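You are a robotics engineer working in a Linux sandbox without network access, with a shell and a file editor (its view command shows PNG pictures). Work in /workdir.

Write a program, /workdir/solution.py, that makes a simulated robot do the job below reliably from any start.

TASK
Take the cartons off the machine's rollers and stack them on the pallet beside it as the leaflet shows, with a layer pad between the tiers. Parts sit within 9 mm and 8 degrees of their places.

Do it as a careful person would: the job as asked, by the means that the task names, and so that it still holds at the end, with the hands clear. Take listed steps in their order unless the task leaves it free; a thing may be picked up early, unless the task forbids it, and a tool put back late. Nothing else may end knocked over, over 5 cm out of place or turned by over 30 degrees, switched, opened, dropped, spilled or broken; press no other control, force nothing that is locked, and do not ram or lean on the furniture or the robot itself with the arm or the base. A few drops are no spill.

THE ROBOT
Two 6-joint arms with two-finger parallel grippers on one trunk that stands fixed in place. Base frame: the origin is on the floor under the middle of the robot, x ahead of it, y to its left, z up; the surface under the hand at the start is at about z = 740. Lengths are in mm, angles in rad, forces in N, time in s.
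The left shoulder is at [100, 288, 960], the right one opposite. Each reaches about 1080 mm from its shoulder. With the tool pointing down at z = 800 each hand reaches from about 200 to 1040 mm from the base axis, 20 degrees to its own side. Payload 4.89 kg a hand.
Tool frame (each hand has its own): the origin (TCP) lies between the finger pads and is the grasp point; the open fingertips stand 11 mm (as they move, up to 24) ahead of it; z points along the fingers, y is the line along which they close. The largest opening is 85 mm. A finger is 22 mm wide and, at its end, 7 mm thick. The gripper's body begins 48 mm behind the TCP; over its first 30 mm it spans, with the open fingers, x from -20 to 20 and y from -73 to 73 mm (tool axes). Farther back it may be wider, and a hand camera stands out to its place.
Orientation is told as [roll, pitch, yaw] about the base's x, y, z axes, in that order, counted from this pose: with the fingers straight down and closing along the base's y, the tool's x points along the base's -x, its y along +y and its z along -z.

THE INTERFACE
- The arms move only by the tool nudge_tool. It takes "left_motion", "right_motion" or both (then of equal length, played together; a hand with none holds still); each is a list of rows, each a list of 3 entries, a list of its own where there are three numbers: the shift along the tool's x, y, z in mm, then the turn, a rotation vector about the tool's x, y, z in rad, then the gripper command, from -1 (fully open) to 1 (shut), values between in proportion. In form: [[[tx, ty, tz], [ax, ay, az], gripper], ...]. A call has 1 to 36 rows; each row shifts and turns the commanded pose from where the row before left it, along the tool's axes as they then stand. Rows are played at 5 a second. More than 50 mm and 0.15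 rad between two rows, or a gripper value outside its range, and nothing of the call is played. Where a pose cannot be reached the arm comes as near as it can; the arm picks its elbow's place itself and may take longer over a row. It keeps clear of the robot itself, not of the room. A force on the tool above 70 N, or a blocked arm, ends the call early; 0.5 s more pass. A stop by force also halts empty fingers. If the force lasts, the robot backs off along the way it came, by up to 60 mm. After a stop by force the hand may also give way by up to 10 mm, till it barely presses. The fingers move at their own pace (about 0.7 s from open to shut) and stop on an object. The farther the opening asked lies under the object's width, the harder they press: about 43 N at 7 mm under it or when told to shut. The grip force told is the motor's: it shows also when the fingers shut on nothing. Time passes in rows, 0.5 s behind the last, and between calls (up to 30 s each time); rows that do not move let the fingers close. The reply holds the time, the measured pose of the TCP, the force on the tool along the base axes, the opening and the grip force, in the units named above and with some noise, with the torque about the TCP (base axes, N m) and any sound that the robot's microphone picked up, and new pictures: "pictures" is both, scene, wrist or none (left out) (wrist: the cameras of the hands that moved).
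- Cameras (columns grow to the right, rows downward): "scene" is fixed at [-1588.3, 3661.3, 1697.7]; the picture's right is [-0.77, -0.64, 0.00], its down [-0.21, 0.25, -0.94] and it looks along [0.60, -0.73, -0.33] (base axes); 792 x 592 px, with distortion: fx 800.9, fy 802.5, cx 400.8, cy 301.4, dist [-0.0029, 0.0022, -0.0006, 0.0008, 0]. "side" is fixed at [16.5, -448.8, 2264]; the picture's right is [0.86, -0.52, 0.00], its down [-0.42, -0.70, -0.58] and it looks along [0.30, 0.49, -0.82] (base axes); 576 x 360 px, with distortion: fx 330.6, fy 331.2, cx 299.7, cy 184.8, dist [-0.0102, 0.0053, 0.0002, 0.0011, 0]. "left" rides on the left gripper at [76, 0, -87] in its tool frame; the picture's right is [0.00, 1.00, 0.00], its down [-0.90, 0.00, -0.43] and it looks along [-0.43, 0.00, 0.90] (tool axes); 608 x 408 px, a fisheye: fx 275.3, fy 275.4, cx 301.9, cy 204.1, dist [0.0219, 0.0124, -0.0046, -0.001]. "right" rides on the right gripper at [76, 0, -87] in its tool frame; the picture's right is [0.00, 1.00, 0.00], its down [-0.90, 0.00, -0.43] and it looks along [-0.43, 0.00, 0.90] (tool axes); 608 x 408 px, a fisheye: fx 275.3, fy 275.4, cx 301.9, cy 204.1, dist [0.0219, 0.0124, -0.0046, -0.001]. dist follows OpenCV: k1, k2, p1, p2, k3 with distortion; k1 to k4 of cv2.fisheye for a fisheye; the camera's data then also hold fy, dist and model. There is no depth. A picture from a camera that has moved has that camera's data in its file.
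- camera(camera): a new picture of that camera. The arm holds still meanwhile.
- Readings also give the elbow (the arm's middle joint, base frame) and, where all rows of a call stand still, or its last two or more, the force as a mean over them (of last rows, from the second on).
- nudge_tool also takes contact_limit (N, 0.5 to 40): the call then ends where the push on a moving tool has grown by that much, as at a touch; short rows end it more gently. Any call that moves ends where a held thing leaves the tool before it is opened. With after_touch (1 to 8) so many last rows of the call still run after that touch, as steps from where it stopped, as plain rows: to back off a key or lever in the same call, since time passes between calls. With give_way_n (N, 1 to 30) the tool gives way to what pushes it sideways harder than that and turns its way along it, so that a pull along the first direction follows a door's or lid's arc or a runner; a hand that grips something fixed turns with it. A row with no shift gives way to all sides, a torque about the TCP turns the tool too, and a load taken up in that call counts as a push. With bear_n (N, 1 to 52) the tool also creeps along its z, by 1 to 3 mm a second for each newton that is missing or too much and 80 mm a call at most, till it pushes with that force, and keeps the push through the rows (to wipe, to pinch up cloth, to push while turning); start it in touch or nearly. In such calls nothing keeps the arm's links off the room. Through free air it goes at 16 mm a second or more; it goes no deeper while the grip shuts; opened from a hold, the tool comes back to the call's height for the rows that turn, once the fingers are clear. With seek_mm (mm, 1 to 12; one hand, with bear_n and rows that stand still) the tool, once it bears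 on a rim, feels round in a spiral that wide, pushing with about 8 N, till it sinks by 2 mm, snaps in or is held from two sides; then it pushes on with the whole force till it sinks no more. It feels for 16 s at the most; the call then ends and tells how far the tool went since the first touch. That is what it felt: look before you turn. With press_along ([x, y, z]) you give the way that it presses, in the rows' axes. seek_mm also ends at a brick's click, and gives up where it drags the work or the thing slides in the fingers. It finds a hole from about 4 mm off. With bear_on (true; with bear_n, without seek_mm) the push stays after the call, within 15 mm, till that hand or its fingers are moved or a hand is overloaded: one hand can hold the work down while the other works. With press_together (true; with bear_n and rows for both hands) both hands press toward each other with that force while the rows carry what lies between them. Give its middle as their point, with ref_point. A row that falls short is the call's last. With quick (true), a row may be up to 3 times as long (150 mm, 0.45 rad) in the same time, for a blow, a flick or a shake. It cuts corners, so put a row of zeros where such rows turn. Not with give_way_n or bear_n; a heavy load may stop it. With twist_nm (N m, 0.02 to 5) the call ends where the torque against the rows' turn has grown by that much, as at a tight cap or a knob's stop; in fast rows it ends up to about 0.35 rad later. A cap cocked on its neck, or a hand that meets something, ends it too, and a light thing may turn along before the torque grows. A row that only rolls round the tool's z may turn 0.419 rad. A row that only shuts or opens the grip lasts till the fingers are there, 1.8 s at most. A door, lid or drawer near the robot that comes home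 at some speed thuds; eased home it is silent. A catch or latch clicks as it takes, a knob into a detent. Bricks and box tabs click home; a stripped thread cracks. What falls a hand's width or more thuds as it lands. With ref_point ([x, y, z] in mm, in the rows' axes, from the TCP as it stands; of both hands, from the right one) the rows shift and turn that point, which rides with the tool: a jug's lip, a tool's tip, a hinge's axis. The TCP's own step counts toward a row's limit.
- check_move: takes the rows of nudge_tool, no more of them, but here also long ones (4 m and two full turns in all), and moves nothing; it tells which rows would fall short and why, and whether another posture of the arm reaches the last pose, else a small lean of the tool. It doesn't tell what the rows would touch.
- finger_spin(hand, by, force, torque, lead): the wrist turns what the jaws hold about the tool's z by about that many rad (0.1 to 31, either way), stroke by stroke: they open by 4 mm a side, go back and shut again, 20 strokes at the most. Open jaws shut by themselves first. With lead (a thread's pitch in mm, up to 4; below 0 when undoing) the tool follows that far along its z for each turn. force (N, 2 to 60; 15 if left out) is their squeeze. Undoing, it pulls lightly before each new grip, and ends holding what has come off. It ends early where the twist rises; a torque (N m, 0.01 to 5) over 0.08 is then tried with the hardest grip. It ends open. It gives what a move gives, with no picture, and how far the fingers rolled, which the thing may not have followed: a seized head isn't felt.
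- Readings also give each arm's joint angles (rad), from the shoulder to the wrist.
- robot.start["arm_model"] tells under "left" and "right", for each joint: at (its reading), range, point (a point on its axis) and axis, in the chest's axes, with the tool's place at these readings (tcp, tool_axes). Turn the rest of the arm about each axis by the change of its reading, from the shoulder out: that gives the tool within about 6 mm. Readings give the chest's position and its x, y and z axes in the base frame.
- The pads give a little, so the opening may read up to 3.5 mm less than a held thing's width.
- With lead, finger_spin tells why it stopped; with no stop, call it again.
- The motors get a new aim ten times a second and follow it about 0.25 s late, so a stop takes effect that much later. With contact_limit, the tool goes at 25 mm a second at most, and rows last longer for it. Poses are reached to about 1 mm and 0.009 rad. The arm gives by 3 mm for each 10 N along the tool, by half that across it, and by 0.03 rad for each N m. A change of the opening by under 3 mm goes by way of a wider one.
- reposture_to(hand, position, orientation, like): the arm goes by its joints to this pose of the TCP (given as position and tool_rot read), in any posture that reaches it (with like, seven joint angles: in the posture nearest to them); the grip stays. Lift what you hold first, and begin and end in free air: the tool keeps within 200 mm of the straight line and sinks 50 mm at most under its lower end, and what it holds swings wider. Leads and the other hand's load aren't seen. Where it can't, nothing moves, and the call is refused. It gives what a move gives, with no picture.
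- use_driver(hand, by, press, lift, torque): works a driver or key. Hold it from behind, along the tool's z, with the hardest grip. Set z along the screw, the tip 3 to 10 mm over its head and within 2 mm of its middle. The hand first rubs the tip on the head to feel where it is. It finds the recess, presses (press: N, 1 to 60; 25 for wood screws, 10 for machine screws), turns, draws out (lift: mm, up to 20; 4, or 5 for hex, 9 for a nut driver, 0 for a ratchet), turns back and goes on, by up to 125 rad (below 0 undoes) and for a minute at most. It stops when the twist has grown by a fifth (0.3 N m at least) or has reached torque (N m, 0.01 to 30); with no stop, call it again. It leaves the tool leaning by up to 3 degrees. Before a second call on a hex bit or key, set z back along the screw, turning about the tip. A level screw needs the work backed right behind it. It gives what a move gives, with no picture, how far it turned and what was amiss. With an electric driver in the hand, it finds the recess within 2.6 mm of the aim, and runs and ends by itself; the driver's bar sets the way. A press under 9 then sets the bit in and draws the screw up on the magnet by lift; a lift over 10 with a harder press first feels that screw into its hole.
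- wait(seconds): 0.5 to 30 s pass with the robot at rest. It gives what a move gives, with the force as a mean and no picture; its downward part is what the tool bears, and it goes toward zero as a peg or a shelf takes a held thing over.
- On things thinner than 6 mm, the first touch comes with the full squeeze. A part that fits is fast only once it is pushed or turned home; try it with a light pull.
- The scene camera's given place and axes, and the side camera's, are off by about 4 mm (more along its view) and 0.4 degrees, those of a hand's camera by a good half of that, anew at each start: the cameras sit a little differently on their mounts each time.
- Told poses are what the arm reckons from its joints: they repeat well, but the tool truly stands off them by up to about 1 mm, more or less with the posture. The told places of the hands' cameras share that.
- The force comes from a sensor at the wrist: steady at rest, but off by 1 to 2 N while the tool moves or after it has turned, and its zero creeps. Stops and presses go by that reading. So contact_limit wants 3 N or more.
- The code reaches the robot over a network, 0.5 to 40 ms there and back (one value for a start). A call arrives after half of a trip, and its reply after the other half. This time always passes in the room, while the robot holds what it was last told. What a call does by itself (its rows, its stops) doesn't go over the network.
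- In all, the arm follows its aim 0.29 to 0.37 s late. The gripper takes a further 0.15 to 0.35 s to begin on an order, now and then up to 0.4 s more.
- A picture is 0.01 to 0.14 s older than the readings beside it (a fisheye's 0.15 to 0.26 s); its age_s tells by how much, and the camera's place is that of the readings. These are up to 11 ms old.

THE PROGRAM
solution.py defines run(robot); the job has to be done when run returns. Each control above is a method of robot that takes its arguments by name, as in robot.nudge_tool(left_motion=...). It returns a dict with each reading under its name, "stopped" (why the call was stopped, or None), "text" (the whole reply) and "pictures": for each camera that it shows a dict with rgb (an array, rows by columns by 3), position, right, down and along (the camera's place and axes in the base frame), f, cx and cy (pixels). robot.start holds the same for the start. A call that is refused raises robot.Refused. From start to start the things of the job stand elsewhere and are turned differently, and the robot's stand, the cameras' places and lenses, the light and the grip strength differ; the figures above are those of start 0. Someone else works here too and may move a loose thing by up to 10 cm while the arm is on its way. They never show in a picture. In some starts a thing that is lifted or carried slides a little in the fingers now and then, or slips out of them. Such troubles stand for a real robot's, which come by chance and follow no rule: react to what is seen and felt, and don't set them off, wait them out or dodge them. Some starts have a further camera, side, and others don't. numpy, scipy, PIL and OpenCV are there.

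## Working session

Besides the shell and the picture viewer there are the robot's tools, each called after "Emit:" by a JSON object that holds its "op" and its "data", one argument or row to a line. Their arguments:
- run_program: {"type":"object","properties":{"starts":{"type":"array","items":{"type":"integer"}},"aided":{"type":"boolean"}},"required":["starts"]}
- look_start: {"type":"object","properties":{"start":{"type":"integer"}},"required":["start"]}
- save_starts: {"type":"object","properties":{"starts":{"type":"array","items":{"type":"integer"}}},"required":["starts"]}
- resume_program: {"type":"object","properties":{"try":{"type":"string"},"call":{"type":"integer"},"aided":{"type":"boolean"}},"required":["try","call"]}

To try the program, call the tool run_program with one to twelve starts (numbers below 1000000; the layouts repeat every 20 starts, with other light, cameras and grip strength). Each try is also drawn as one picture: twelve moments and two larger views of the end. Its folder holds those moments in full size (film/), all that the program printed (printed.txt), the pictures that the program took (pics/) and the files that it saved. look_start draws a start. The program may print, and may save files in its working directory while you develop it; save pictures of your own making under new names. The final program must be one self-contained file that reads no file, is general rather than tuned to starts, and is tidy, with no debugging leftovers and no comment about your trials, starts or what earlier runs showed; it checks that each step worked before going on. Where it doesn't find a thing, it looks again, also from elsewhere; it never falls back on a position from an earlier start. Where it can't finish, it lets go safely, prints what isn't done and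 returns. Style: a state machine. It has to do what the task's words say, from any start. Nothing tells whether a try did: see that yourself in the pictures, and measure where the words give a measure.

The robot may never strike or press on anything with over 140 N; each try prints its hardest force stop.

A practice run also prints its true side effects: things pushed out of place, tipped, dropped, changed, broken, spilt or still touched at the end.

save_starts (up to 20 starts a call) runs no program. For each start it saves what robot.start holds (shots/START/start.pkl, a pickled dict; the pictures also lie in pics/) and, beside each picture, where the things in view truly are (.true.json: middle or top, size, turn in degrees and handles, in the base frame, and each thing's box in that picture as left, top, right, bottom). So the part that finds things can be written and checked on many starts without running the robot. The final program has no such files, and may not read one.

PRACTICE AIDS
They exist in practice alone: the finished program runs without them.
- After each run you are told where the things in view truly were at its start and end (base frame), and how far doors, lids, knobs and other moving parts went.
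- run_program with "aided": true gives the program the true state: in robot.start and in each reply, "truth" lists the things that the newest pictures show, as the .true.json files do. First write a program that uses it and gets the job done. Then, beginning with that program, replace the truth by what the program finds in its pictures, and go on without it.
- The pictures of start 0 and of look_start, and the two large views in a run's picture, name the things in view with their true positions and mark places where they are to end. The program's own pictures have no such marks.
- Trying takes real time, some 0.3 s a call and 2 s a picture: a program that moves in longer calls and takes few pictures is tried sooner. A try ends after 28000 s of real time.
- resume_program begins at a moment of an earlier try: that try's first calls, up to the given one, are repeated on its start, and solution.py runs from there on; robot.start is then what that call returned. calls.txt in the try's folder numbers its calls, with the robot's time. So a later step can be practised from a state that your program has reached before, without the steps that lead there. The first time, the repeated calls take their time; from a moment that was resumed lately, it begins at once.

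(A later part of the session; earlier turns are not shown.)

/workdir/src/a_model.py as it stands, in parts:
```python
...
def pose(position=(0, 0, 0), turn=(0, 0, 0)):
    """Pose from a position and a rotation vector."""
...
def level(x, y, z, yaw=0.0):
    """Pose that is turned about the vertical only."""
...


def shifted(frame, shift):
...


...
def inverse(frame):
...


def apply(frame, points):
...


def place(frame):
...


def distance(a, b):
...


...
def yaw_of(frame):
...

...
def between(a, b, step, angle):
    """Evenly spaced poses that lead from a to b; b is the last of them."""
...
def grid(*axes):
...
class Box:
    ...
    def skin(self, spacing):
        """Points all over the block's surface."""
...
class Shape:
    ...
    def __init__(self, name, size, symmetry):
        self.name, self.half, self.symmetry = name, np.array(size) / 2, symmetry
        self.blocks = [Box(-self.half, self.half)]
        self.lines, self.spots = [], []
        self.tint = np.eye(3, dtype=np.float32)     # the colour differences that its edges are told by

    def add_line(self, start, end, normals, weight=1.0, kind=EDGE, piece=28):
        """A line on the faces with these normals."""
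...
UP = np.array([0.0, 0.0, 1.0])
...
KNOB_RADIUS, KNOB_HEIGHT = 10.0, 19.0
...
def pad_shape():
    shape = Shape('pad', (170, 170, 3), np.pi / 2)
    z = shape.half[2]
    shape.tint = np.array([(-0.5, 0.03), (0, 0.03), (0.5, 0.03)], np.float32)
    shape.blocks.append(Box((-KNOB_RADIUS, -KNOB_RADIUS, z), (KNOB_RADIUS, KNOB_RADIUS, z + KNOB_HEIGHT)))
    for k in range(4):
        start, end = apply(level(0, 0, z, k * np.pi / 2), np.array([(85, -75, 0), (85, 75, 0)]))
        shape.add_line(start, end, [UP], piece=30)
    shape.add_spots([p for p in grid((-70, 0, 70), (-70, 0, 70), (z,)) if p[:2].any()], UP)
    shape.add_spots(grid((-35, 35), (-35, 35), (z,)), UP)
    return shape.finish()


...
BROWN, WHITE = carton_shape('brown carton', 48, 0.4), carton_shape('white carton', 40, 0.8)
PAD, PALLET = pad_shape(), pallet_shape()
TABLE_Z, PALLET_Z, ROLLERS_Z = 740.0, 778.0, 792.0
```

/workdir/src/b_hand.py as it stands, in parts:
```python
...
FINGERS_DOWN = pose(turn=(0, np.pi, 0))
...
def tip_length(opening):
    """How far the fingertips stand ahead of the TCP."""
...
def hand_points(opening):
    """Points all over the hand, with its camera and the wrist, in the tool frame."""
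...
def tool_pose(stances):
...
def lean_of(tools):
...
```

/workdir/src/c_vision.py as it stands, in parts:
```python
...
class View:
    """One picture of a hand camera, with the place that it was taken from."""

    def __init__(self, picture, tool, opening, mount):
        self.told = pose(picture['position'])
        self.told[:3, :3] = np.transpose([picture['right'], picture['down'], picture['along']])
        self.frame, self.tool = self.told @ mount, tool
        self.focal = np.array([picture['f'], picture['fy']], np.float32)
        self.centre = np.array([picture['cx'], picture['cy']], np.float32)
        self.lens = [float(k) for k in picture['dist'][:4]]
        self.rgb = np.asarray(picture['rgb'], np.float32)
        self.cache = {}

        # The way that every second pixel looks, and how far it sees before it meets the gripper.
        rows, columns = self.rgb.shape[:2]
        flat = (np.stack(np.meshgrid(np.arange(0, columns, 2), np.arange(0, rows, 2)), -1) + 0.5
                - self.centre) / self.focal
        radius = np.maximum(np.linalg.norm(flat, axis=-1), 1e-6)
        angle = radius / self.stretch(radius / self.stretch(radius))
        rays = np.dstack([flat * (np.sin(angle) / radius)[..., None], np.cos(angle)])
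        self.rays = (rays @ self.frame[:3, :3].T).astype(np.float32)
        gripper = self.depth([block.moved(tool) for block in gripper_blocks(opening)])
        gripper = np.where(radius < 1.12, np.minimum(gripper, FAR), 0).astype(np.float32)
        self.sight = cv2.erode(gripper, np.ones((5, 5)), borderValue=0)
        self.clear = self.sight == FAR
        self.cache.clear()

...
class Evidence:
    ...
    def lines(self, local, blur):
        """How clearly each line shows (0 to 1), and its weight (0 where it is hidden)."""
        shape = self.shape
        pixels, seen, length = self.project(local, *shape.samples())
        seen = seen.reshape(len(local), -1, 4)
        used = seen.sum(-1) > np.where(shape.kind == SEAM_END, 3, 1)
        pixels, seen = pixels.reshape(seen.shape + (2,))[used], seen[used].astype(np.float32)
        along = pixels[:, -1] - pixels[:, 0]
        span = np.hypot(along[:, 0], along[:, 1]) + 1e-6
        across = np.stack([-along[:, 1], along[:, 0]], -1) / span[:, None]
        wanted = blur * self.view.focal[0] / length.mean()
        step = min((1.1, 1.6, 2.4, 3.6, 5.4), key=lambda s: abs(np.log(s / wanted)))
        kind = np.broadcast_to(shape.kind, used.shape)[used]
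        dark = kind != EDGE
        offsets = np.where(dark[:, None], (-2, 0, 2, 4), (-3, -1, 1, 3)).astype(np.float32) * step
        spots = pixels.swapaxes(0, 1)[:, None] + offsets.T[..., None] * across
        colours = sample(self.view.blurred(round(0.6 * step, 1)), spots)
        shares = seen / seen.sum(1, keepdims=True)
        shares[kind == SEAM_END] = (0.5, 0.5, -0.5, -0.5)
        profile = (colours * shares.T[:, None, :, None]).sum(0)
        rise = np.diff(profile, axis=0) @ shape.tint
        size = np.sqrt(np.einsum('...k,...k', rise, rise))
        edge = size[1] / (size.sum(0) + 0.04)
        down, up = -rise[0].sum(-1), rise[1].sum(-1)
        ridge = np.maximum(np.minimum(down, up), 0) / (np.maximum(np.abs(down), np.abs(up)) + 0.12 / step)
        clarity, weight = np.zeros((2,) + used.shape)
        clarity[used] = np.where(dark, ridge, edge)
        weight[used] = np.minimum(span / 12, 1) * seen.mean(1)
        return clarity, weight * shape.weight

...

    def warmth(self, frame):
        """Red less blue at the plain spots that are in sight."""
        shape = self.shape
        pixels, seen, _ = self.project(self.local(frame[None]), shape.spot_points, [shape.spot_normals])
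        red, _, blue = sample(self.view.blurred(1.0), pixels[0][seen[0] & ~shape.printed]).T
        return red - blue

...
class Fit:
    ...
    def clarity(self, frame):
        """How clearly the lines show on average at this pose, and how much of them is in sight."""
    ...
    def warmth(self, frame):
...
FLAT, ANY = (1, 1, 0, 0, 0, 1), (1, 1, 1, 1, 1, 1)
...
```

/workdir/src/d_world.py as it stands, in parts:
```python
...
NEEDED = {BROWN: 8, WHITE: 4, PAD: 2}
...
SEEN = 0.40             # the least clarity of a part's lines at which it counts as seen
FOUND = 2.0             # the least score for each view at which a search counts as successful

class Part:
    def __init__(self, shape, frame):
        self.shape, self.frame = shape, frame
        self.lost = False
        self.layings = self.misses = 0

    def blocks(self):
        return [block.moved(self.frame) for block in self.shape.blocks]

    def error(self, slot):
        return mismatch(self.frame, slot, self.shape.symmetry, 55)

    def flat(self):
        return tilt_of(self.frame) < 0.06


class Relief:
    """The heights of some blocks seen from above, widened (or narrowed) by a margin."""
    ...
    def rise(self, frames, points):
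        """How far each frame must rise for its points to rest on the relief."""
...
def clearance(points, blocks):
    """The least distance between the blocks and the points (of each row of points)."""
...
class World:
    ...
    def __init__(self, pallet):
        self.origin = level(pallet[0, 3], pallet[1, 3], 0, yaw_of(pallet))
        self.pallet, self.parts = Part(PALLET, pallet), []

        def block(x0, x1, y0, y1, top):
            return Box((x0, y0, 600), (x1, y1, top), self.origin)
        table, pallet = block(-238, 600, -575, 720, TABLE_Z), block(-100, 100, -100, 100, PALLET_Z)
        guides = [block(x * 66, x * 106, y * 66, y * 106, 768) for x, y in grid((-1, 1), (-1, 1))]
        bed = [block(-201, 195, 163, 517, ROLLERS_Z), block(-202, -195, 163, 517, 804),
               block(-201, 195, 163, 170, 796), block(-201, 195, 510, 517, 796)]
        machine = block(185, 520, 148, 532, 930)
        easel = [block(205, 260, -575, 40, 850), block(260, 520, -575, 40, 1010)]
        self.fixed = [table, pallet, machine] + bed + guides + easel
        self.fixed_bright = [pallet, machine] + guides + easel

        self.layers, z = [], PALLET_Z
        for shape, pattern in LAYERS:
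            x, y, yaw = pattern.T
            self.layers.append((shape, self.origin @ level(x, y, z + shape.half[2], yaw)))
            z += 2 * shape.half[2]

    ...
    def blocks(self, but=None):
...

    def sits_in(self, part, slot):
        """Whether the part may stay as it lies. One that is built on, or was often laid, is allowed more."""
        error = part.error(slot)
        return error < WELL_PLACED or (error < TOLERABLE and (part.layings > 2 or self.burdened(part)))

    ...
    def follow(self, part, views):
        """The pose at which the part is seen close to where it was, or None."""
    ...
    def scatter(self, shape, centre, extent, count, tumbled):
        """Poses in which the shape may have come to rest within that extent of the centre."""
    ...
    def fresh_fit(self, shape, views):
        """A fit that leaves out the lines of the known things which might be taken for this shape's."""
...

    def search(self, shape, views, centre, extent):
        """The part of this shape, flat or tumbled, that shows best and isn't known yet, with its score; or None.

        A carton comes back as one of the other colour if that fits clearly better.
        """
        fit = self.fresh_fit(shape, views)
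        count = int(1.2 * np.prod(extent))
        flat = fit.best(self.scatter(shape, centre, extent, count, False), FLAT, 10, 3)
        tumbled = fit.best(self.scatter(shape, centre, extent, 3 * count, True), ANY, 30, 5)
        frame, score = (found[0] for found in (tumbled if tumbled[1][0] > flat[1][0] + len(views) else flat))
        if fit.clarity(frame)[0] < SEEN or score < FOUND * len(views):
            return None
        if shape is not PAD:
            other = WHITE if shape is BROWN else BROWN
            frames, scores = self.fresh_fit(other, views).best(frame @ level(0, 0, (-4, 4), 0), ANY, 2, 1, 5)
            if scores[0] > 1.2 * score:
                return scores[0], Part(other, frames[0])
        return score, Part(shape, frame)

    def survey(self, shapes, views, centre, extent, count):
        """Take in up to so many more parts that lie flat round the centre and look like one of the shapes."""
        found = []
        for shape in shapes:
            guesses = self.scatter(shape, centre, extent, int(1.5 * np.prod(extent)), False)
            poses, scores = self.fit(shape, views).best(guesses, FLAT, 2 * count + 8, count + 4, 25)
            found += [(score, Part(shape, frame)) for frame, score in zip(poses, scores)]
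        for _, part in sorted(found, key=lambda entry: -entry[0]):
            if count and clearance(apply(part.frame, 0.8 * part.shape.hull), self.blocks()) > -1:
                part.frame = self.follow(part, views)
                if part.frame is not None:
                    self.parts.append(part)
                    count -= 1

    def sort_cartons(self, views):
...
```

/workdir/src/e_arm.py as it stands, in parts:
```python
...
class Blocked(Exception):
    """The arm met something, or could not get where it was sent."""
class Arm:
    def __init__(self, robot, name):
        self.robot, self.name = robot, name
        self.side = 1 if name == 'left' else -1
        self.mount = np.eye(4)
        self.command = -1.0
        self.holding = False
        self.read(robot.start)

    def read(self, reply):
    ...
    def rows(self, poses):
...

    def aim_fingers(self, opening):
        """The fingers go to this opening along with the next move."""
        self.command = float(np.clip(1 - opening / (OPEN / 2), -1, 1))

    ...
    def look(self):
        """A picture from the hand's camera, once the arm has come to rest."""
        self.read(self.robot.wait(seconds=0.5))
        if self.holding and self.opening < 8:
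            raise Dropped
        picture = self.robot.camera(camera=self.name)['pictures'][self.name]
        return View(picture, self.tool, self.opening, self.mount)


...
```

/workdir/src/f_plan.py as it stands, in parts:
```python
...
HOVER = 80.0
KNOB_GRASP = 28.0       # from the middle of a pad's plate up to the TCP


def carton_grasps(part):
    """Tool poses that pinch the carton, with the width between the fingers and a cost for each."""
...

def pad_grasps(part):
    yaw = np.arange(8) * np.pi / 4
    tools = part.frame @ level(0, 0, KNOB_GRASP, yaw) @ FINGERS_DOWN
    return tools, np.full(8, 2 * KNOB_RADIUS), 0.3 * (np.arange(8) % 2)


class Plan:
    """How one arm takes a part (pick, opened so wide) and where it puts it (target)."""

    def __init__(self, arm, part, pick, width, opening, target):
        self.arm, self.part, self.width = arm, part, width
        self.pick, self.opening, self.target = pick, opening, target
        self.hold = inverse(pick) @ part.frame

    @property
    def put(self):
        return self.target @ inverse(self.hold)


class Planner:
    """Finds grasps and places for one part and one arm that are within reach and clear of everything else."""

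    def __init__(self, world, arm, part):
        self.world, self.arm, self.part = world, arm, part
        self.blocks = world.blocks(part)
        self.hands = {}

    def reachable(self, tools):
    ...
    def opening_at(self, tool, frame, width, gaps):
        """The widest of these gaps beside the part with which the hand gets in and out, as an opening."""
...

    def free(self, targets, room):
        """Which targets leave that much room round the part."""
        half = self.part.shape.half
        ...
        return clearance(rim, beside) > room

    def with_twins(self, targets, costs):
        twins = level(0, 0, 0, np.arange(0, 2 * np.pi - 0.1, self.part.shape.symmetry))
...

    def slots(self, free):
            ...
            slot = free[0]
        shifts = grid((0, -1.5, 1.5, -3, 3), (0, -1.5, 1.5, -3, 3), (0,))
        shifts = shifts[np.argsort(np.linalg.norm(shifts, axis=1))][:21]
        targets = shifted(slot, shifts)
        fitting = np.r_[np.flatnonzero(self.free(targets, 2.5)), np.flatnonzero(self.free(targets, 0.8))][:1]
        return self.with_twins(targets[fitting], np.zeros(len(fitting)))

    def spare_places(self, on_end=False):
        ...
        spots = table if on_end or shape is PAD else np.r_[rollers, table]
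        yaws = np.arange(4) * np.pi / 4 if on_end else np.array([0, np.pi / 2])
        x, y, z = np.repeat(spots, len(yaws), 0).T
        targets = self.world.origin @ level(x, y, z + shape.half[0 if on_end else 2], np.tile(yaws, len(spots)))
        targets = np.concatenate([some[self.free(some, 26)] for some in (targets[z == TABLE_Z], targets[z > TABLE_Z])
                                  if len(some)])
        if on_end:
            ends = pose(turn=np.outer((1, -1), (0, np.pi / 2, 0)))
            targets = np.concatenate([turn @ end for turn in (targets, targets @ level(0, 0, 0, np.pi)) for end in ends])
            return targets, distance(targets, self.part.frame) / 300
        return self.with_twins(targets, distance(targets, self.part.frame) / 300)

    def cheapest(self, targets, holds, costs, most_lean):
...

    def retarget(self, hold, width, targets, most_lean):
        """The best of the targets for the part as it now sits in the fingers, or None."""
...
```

View /workdir/v.png

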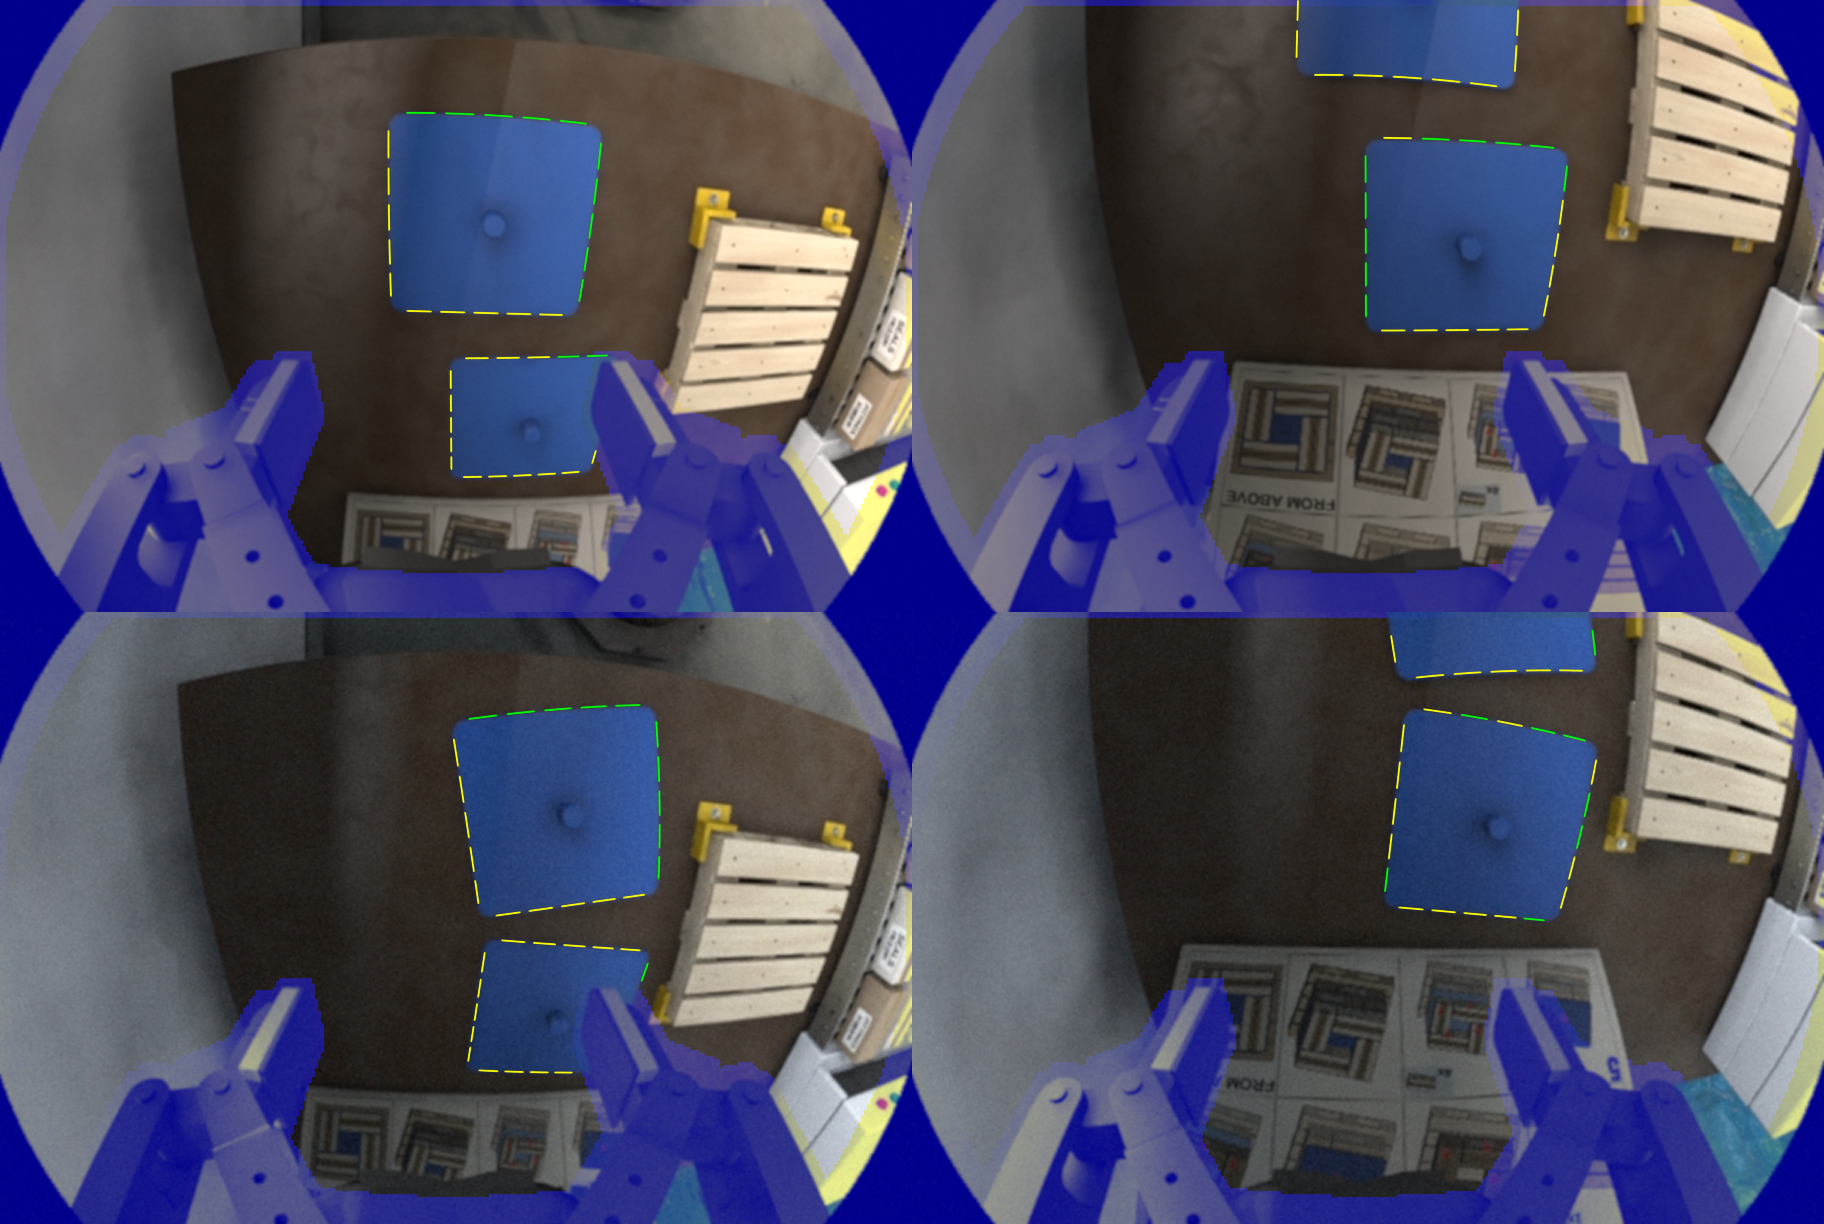

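```bash
cd /workdir && cat > dev/ed.py <<'E'
class Ed:
    def __init__(s,p): s.p='/workdir/'+p; s.t=open(s.p).read()
    def rep(s,a,b): assert s.t.count(a)==1,(s.t.count(a),a); s.t=s.t.replace(a,b); return s
    def cut(s,a,b,new):
        i=s.t.index(a); j=s.t.index(b,i+1) if b else len(s.t); s.t=s.t[:i]+new+s.t[j:]; return s
    def save(s): open(s.p,'w').write(s.t)
E
python3 - <<'E'
exec(open('/workdir/dev/ed.py').read())
e=Ed('src/a_model.py')
e.rep('''that its edges are told by
''','''that its edges are told by
        self.softness = 1.0                         # how wide such edges come out in a picture
''').rep('''    shape.tint = np.array([(-0.5, 0.03), (0, 0.03), (0.5, 0.03)], np.float32)
''','''    shape.tint, shape.softness = np.array([(-0.5, 0.03), (0, 0.03), (0.5, 0.03)], np.float32), 2.0
''').save()
e=Ed('src/c_vision.py')
e.rep("wanted = blur * self.view.focal[0] / length.mean()","wanted = shape.softness * max(blur * self.view.focal[0] / length.mean(), 1.1)")
e.rep("def __init__(self, picture, tool, opening, mount):","def __init__(self, picture, tool, opening, mount, wood):")
e.rep("self.frame, self.tool = self.told @ mount, tool","self.frame, self.tool, self.wood = self.told @ mount, tool, wood")
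e.rep('"""Red less blue at the plain spots that are in sight."""','''"""Red less blue at the plain spots that are in sight, compared with the pallet's wood."""''')
e.rep("return red - blue","return red - blue - self.view.wood")
e.rep('''    def warmth(self, frame):
        return np.median(np.concatenate([e.warmth(frame) for e in self.evidence]))
''','''    def warmth(self, frame):
        values = np.concatenate([e.warmth(frame) for e in self.evidence])
        return np.median(values) if len(values) else 0.0
''').save()
e=Ed('src/d_world.py')
e.rep("self.fixed = [table, pallet, machine] + bed + guides + easel","self.fixed = [table, pallet, machine] + bed + guides")
e.rep('''        easel = [block(205, 260, -575, 40, 850), block(260, 520, -575, 40, 1010)]
''','''        self.easel = [block(205, 260, -575, 40, 850), block(260, 520, -575, 40, 1010)]
''').rep("+ guides + easel","+ guides + self.easel")
e.rep('''    def sits_in(''','''    def obstacles(self, but=None):
        """What the hand must keep off: all that is known, and the room in which the leaflet's easel stands."""
        return self.blocks(but) + self.easel

    def sits_in(''')
e.cut("    def search(self",None,'''    def search(self, shape, views, centre, extent):
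        """The part of this shape, flat or tumbled, that shows best and isn't known yet, with its score; or None."""
        fit = self.fresh_fit(shape, views)
        count = int(1.2 * np.prod(extent))
        flat = fit.best(self.scatter(shape, centre, extent, count, False), FLAT, 10, 3)
        tumbled = fit.best(self.scatter(shape, centre, extent, 3 * count, True), ANY, 30, 5)
        frame, score = (found[0] for found in (tumbled if tumbled[1][0] > flat[1][0] + len(views) else flat))
        if fit.clarity(frame)[0] < SEEN or score < FOUND * len(views):
            return None
        return (score, Part(shape, frame)) if shape is PAD or shape is carton_of(fit.warmth(frame)) else None

    def survey(self, shapes, views, centre, extent):
        """Take in the parts of these shapes that lie flat round the centre. Tells whether all are known now."""
        missing = sum(NEEDED[shape] - sum(part.shape is shape for part in self.parts) for shape in shapes)
        found = []
        for shape in shapes:
            guesses = self.scatter(shape, centre, extent, int(1.5 * np.prod(extent)), False)
            poses, scores = self.fresh_fit(shape, views).best(guesses, FLAT, 2 * missing + 8, missing + 4, 25)
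            found += [(score, Part(shape, frame)) for frame, score in zip(poses, scores) if score > FOUND * len(views)]
        for _, part in sorted(found, key=lambda entry: -entry[0]):
            if part.shape is not PAD:
                shape = carton_of(self.fit(part.shape, views).warmth(part.frame))
                part = Part(shape, shifted(part.frame, (shape.half - part.shape.half) * UP))
            wanted = sum(other.shape is part.shape for other in self.parts) < NEEDED[part.shape]
            if wanted and clearance(apply(part.frame, 0.8 * part.shape.hull), self.blocks()) > -1:
                part.frame = self.follow(part, views)
                if part.frame is not None:
                    self.parts.append(part)
                    missing -= 1
        return missing == 0


''')
e.rep('''class Part:''','''def carton_of(warmth):
    """Brown card looks a little warmer than the pallet's wood, white card much colder."""
    return WHITE if warmth < -0.04 else BROWN


class Part:''').save()

e=Ed('src/e_arm.py')
e.rep("        self.mount = np.eye(4)\n","        self.mount, self.wood = np.eye(4), 0.0      # the camera's offset, and how warm the pallet looks to it\n        self.home = tool_pose([430, 560 * self.side, 1090, 0, 0, 0])\n")
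e.rep('''        picture = self.robot.camera(camera=self.name)['pictures'][self.name]
        return View(picture, self.tool, self.opening, self.mount)
''','''        return self.view(self.robot.camera(camera=self.name))

    def view(self, reply):
        return View(reply['pictures'][self.name], self.tool, self.opening, self.mount, self.wood)
''')
e.rep('''    def aim_fingers(self''','''    def wipe(self, waypoints, force):
        """Go through the poses while pressing straight down with that force (N)."""
        poses = [self.tool] * 4
        for goal in waypoints:
            poses += list(between(poses[-1], goal, 12, 0.1))
        reply = self.robot.nudge_tool(**{self.name + '_motion': self.rows(poses)}, bear_n=force,
                                      press_along=(-self.tool[2, :3]).tolist())
        self.read(reply)
        if reply['stopped']:
            raise Blocked(reply['stopped'])

    def swing_home(self):
        """Go home by the joints, in whatever posture gets there."""
        self.read(self.robot.reposture_to(hand=self.name, position=place(self.home).tolist(), orientation=[0, 0, 0]))

    def aim_fingers(self''').save()

e=Ed('src/f_plan.py')
e.rep("KNOB_GRASP = 28.0       # from the middle of a pad's plate up to the TCP\n","")
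e.cut("def pad_grasps","class Planner",'''def pad_grasps(part):
    """The same for a pad, which is taken by its knob."""
    yaw, lean = grid(np.arange(8) * np.pi / 4, (0, -0.3, 0.3, -0.6, 0.6)).T
    tools = part.frame @ level(0, 0, 14, yaw) @ pose(turn=np.outer(lean, (0, 1, 0)))
    tools = tools @ level(0, 0, 14 + 2 * np.abs(lean)) @ FINGERS_DOWN
    return tools, np.full(len(tools), 2 * KNOB_RADIUS), 0.3 * np.abs(np.sin(2 * yaw)) + np.abs(lean)


class Plan:
    """How one arm takes a part (pick, opened so wide) and where it puts it (target).

    With shifts, the fingertips instead press on the part at pick, and draw it along by these.
    """

    def __init__(self, arm, part, pick, width, opening, target, shifts=()):
        self.arm, self.part, self.width = arm, part, width
        self.pick, self.opening, self.target, self.shifts = pick, opening, target, shifts
        self.hold = inverse(pick) @ part.frame
        self.setbacks = 0

    @property
    def put(self):
        return self.target @ inverse(self.hold)


''')
e.rep("self.blocks = world.blocks(part)","self.blocks = world.obstacles(part)")
e.rep('''        shifts = grid((0, -1.5, 1.5, -3, 3), (0, -1.5, 1.5, -3, 3), (0,))
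        shifts = shifts[np.argsort(np.linalg.norm(shifts, axis=1))][:21]
        targets = shifted(slot, shifts)
        fitting = np.r_[np.flatnonzero(self.free(targets, 2.5)), np.flatnonzero(self.free(targets, 0.8))][:1]
        return self.with_twins(targets[fitting], np.zeros(len(fitting)))
''','''        shifts = grid(np.arange(-5, 6), np.arange(-5, 6), (0,))
        targets = shifted(slot, shifts)
        room = self.room(targets)
        costs = np.linalg.norm(shifts, axis=1) + 2 * np.maximum(2.5 - room, 0)
        best = [index for index in np.argsort(costs) if room[index] > 0.8][:1]
        return self.with_twins(targets[best], np.zeros(len(best)))
''')
e.cut("    def free(self","    def with_twins",'''    def room(self, targets):
        """How much room each target, all of them on one level, leaves round the part."""
        rim = apply(targets, self.part.shape.blocks[0].skin(12))
        ground = rim[..., 2].min()
        return clearance(rim, [block for block in self.blocks if block.skin(1e4)[:, 2].max() > ground + 3])

''')
e.rep('''        targets = np.concatenate([some[self.free(some, 26)] for some in (targets[z == TABLE_Z], targets[z > TABLE_Z])
                                  if len(some)])
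        if on_end:
            ends = pose(turn=np.outer((1, -1), (0, np.pi / 2, 0)))
            targets = np.concatenate([turn @ end for turn in (targets, targets @ level(0, 0, 0, np.pi)) for end in ends])
            return targets, distance(targets, self.part.frame) / 300
        return self.with_twins(targets, distance(targets, self.part.frame) / 300)
''','''        if on_end:
            targets = targets @ pose(turn=(0, np.pi / 2, 0))
        targets = np.concatenate([targets[z == ground][self.room(targets[z == ground]) > (50 if on_end else 24)]
                                  for ground in np.unique(z)])
        return self.with_twins(targets, distance(targets, self.part.frame) / 300)
''')
e.rep("yaws = np.arange(4) * np.pi / 4 if on_end","yaws = np.arange(8) * np.pi / 4 if on_end")
e.rep('''    def retarget(self''','''    def plan_drag(self):
        """A way to draw a carton that the fingers can't get round over its level ground to where they can, or None."""
        part = self.part
        upright = np.abs(part.frame[2, :3])
        if part.shape is PAD or upright[1:].max() < 0.995:
            return None
        flat = level(*place(part.frame), np.arctan2(part.frame[1, 0], part.frame[0, 0]))
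        half, opening = np.array([55, 22, part.shape.half @ upright]), 22
        yaw, lean = grid((0, np.pi), (0, 0.25, -0.25, 0.5, -0.5)).T
        presses = flat @ level(0, 0, half[2] + 11 * np.abs(np.sin(lean)), yaw) @ pose(turn=np.outer(lean, (0, 1, 0)))
        presses = presses @ level(0, 0, tip_length(opening)) @ FINGERS_DOWN
        presses = presses[np.argsort(lean_of(presses) + 0.05 * np.abs(yaw_of(presses)))]
        picks, widths, costs = carton_grasps(part)
        simple = [k for k in np.argsort(costs + lean_of(picks))[:40] if self.reachable(picks[k])][:8]
        relief, hand = Relief(self.blocks, -2), hand_points(opening)
        feet = grid((-25, 25), (-8, 8), (-half[2],))
        ways = [legs[::order] for along, across in grid(np.arange(-210, 211, 30), (0, 15, -15, 30, -30, 50, -50, 80, -80))
                for legs in [np.array([along * flat[:3, 0], across * flat[:3, 1]])] for order in (1, -1)]
        for first, second in sorted(ways, key=lambda legs: np.linalg.norm(legs, axis=1).sum())[2:]:
            shifts = np.r_[np.linspace(0 * first, first, 30), np.linspace(first, first + second, 30)]
            path = shifted(part.frame, shifts)
            if relief.rise(path, part.shape.hull).max() > 4:
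                continue
            if min(relief.rise(shifted(flat, shifts), foot[None]).min() for foot in feet) < -6:
                continue
            if not any(self.opening_at(shifted(picks[k], shifts[-1]), path[-1], widths[k], (7,)) for k in simple):
                continue
            for press in presses:
                tools = shifted(press, shifts[::6])
                if self.reachable(tools).all() and clearance(apply(tools, hand), self.blocks).min() > 2:
                    return Plan(self.arm, part, press, 0, opening, path[-1], (first, first + second))
        return None

    def retarget(self''').save()
E
```

```text
(no output)
```

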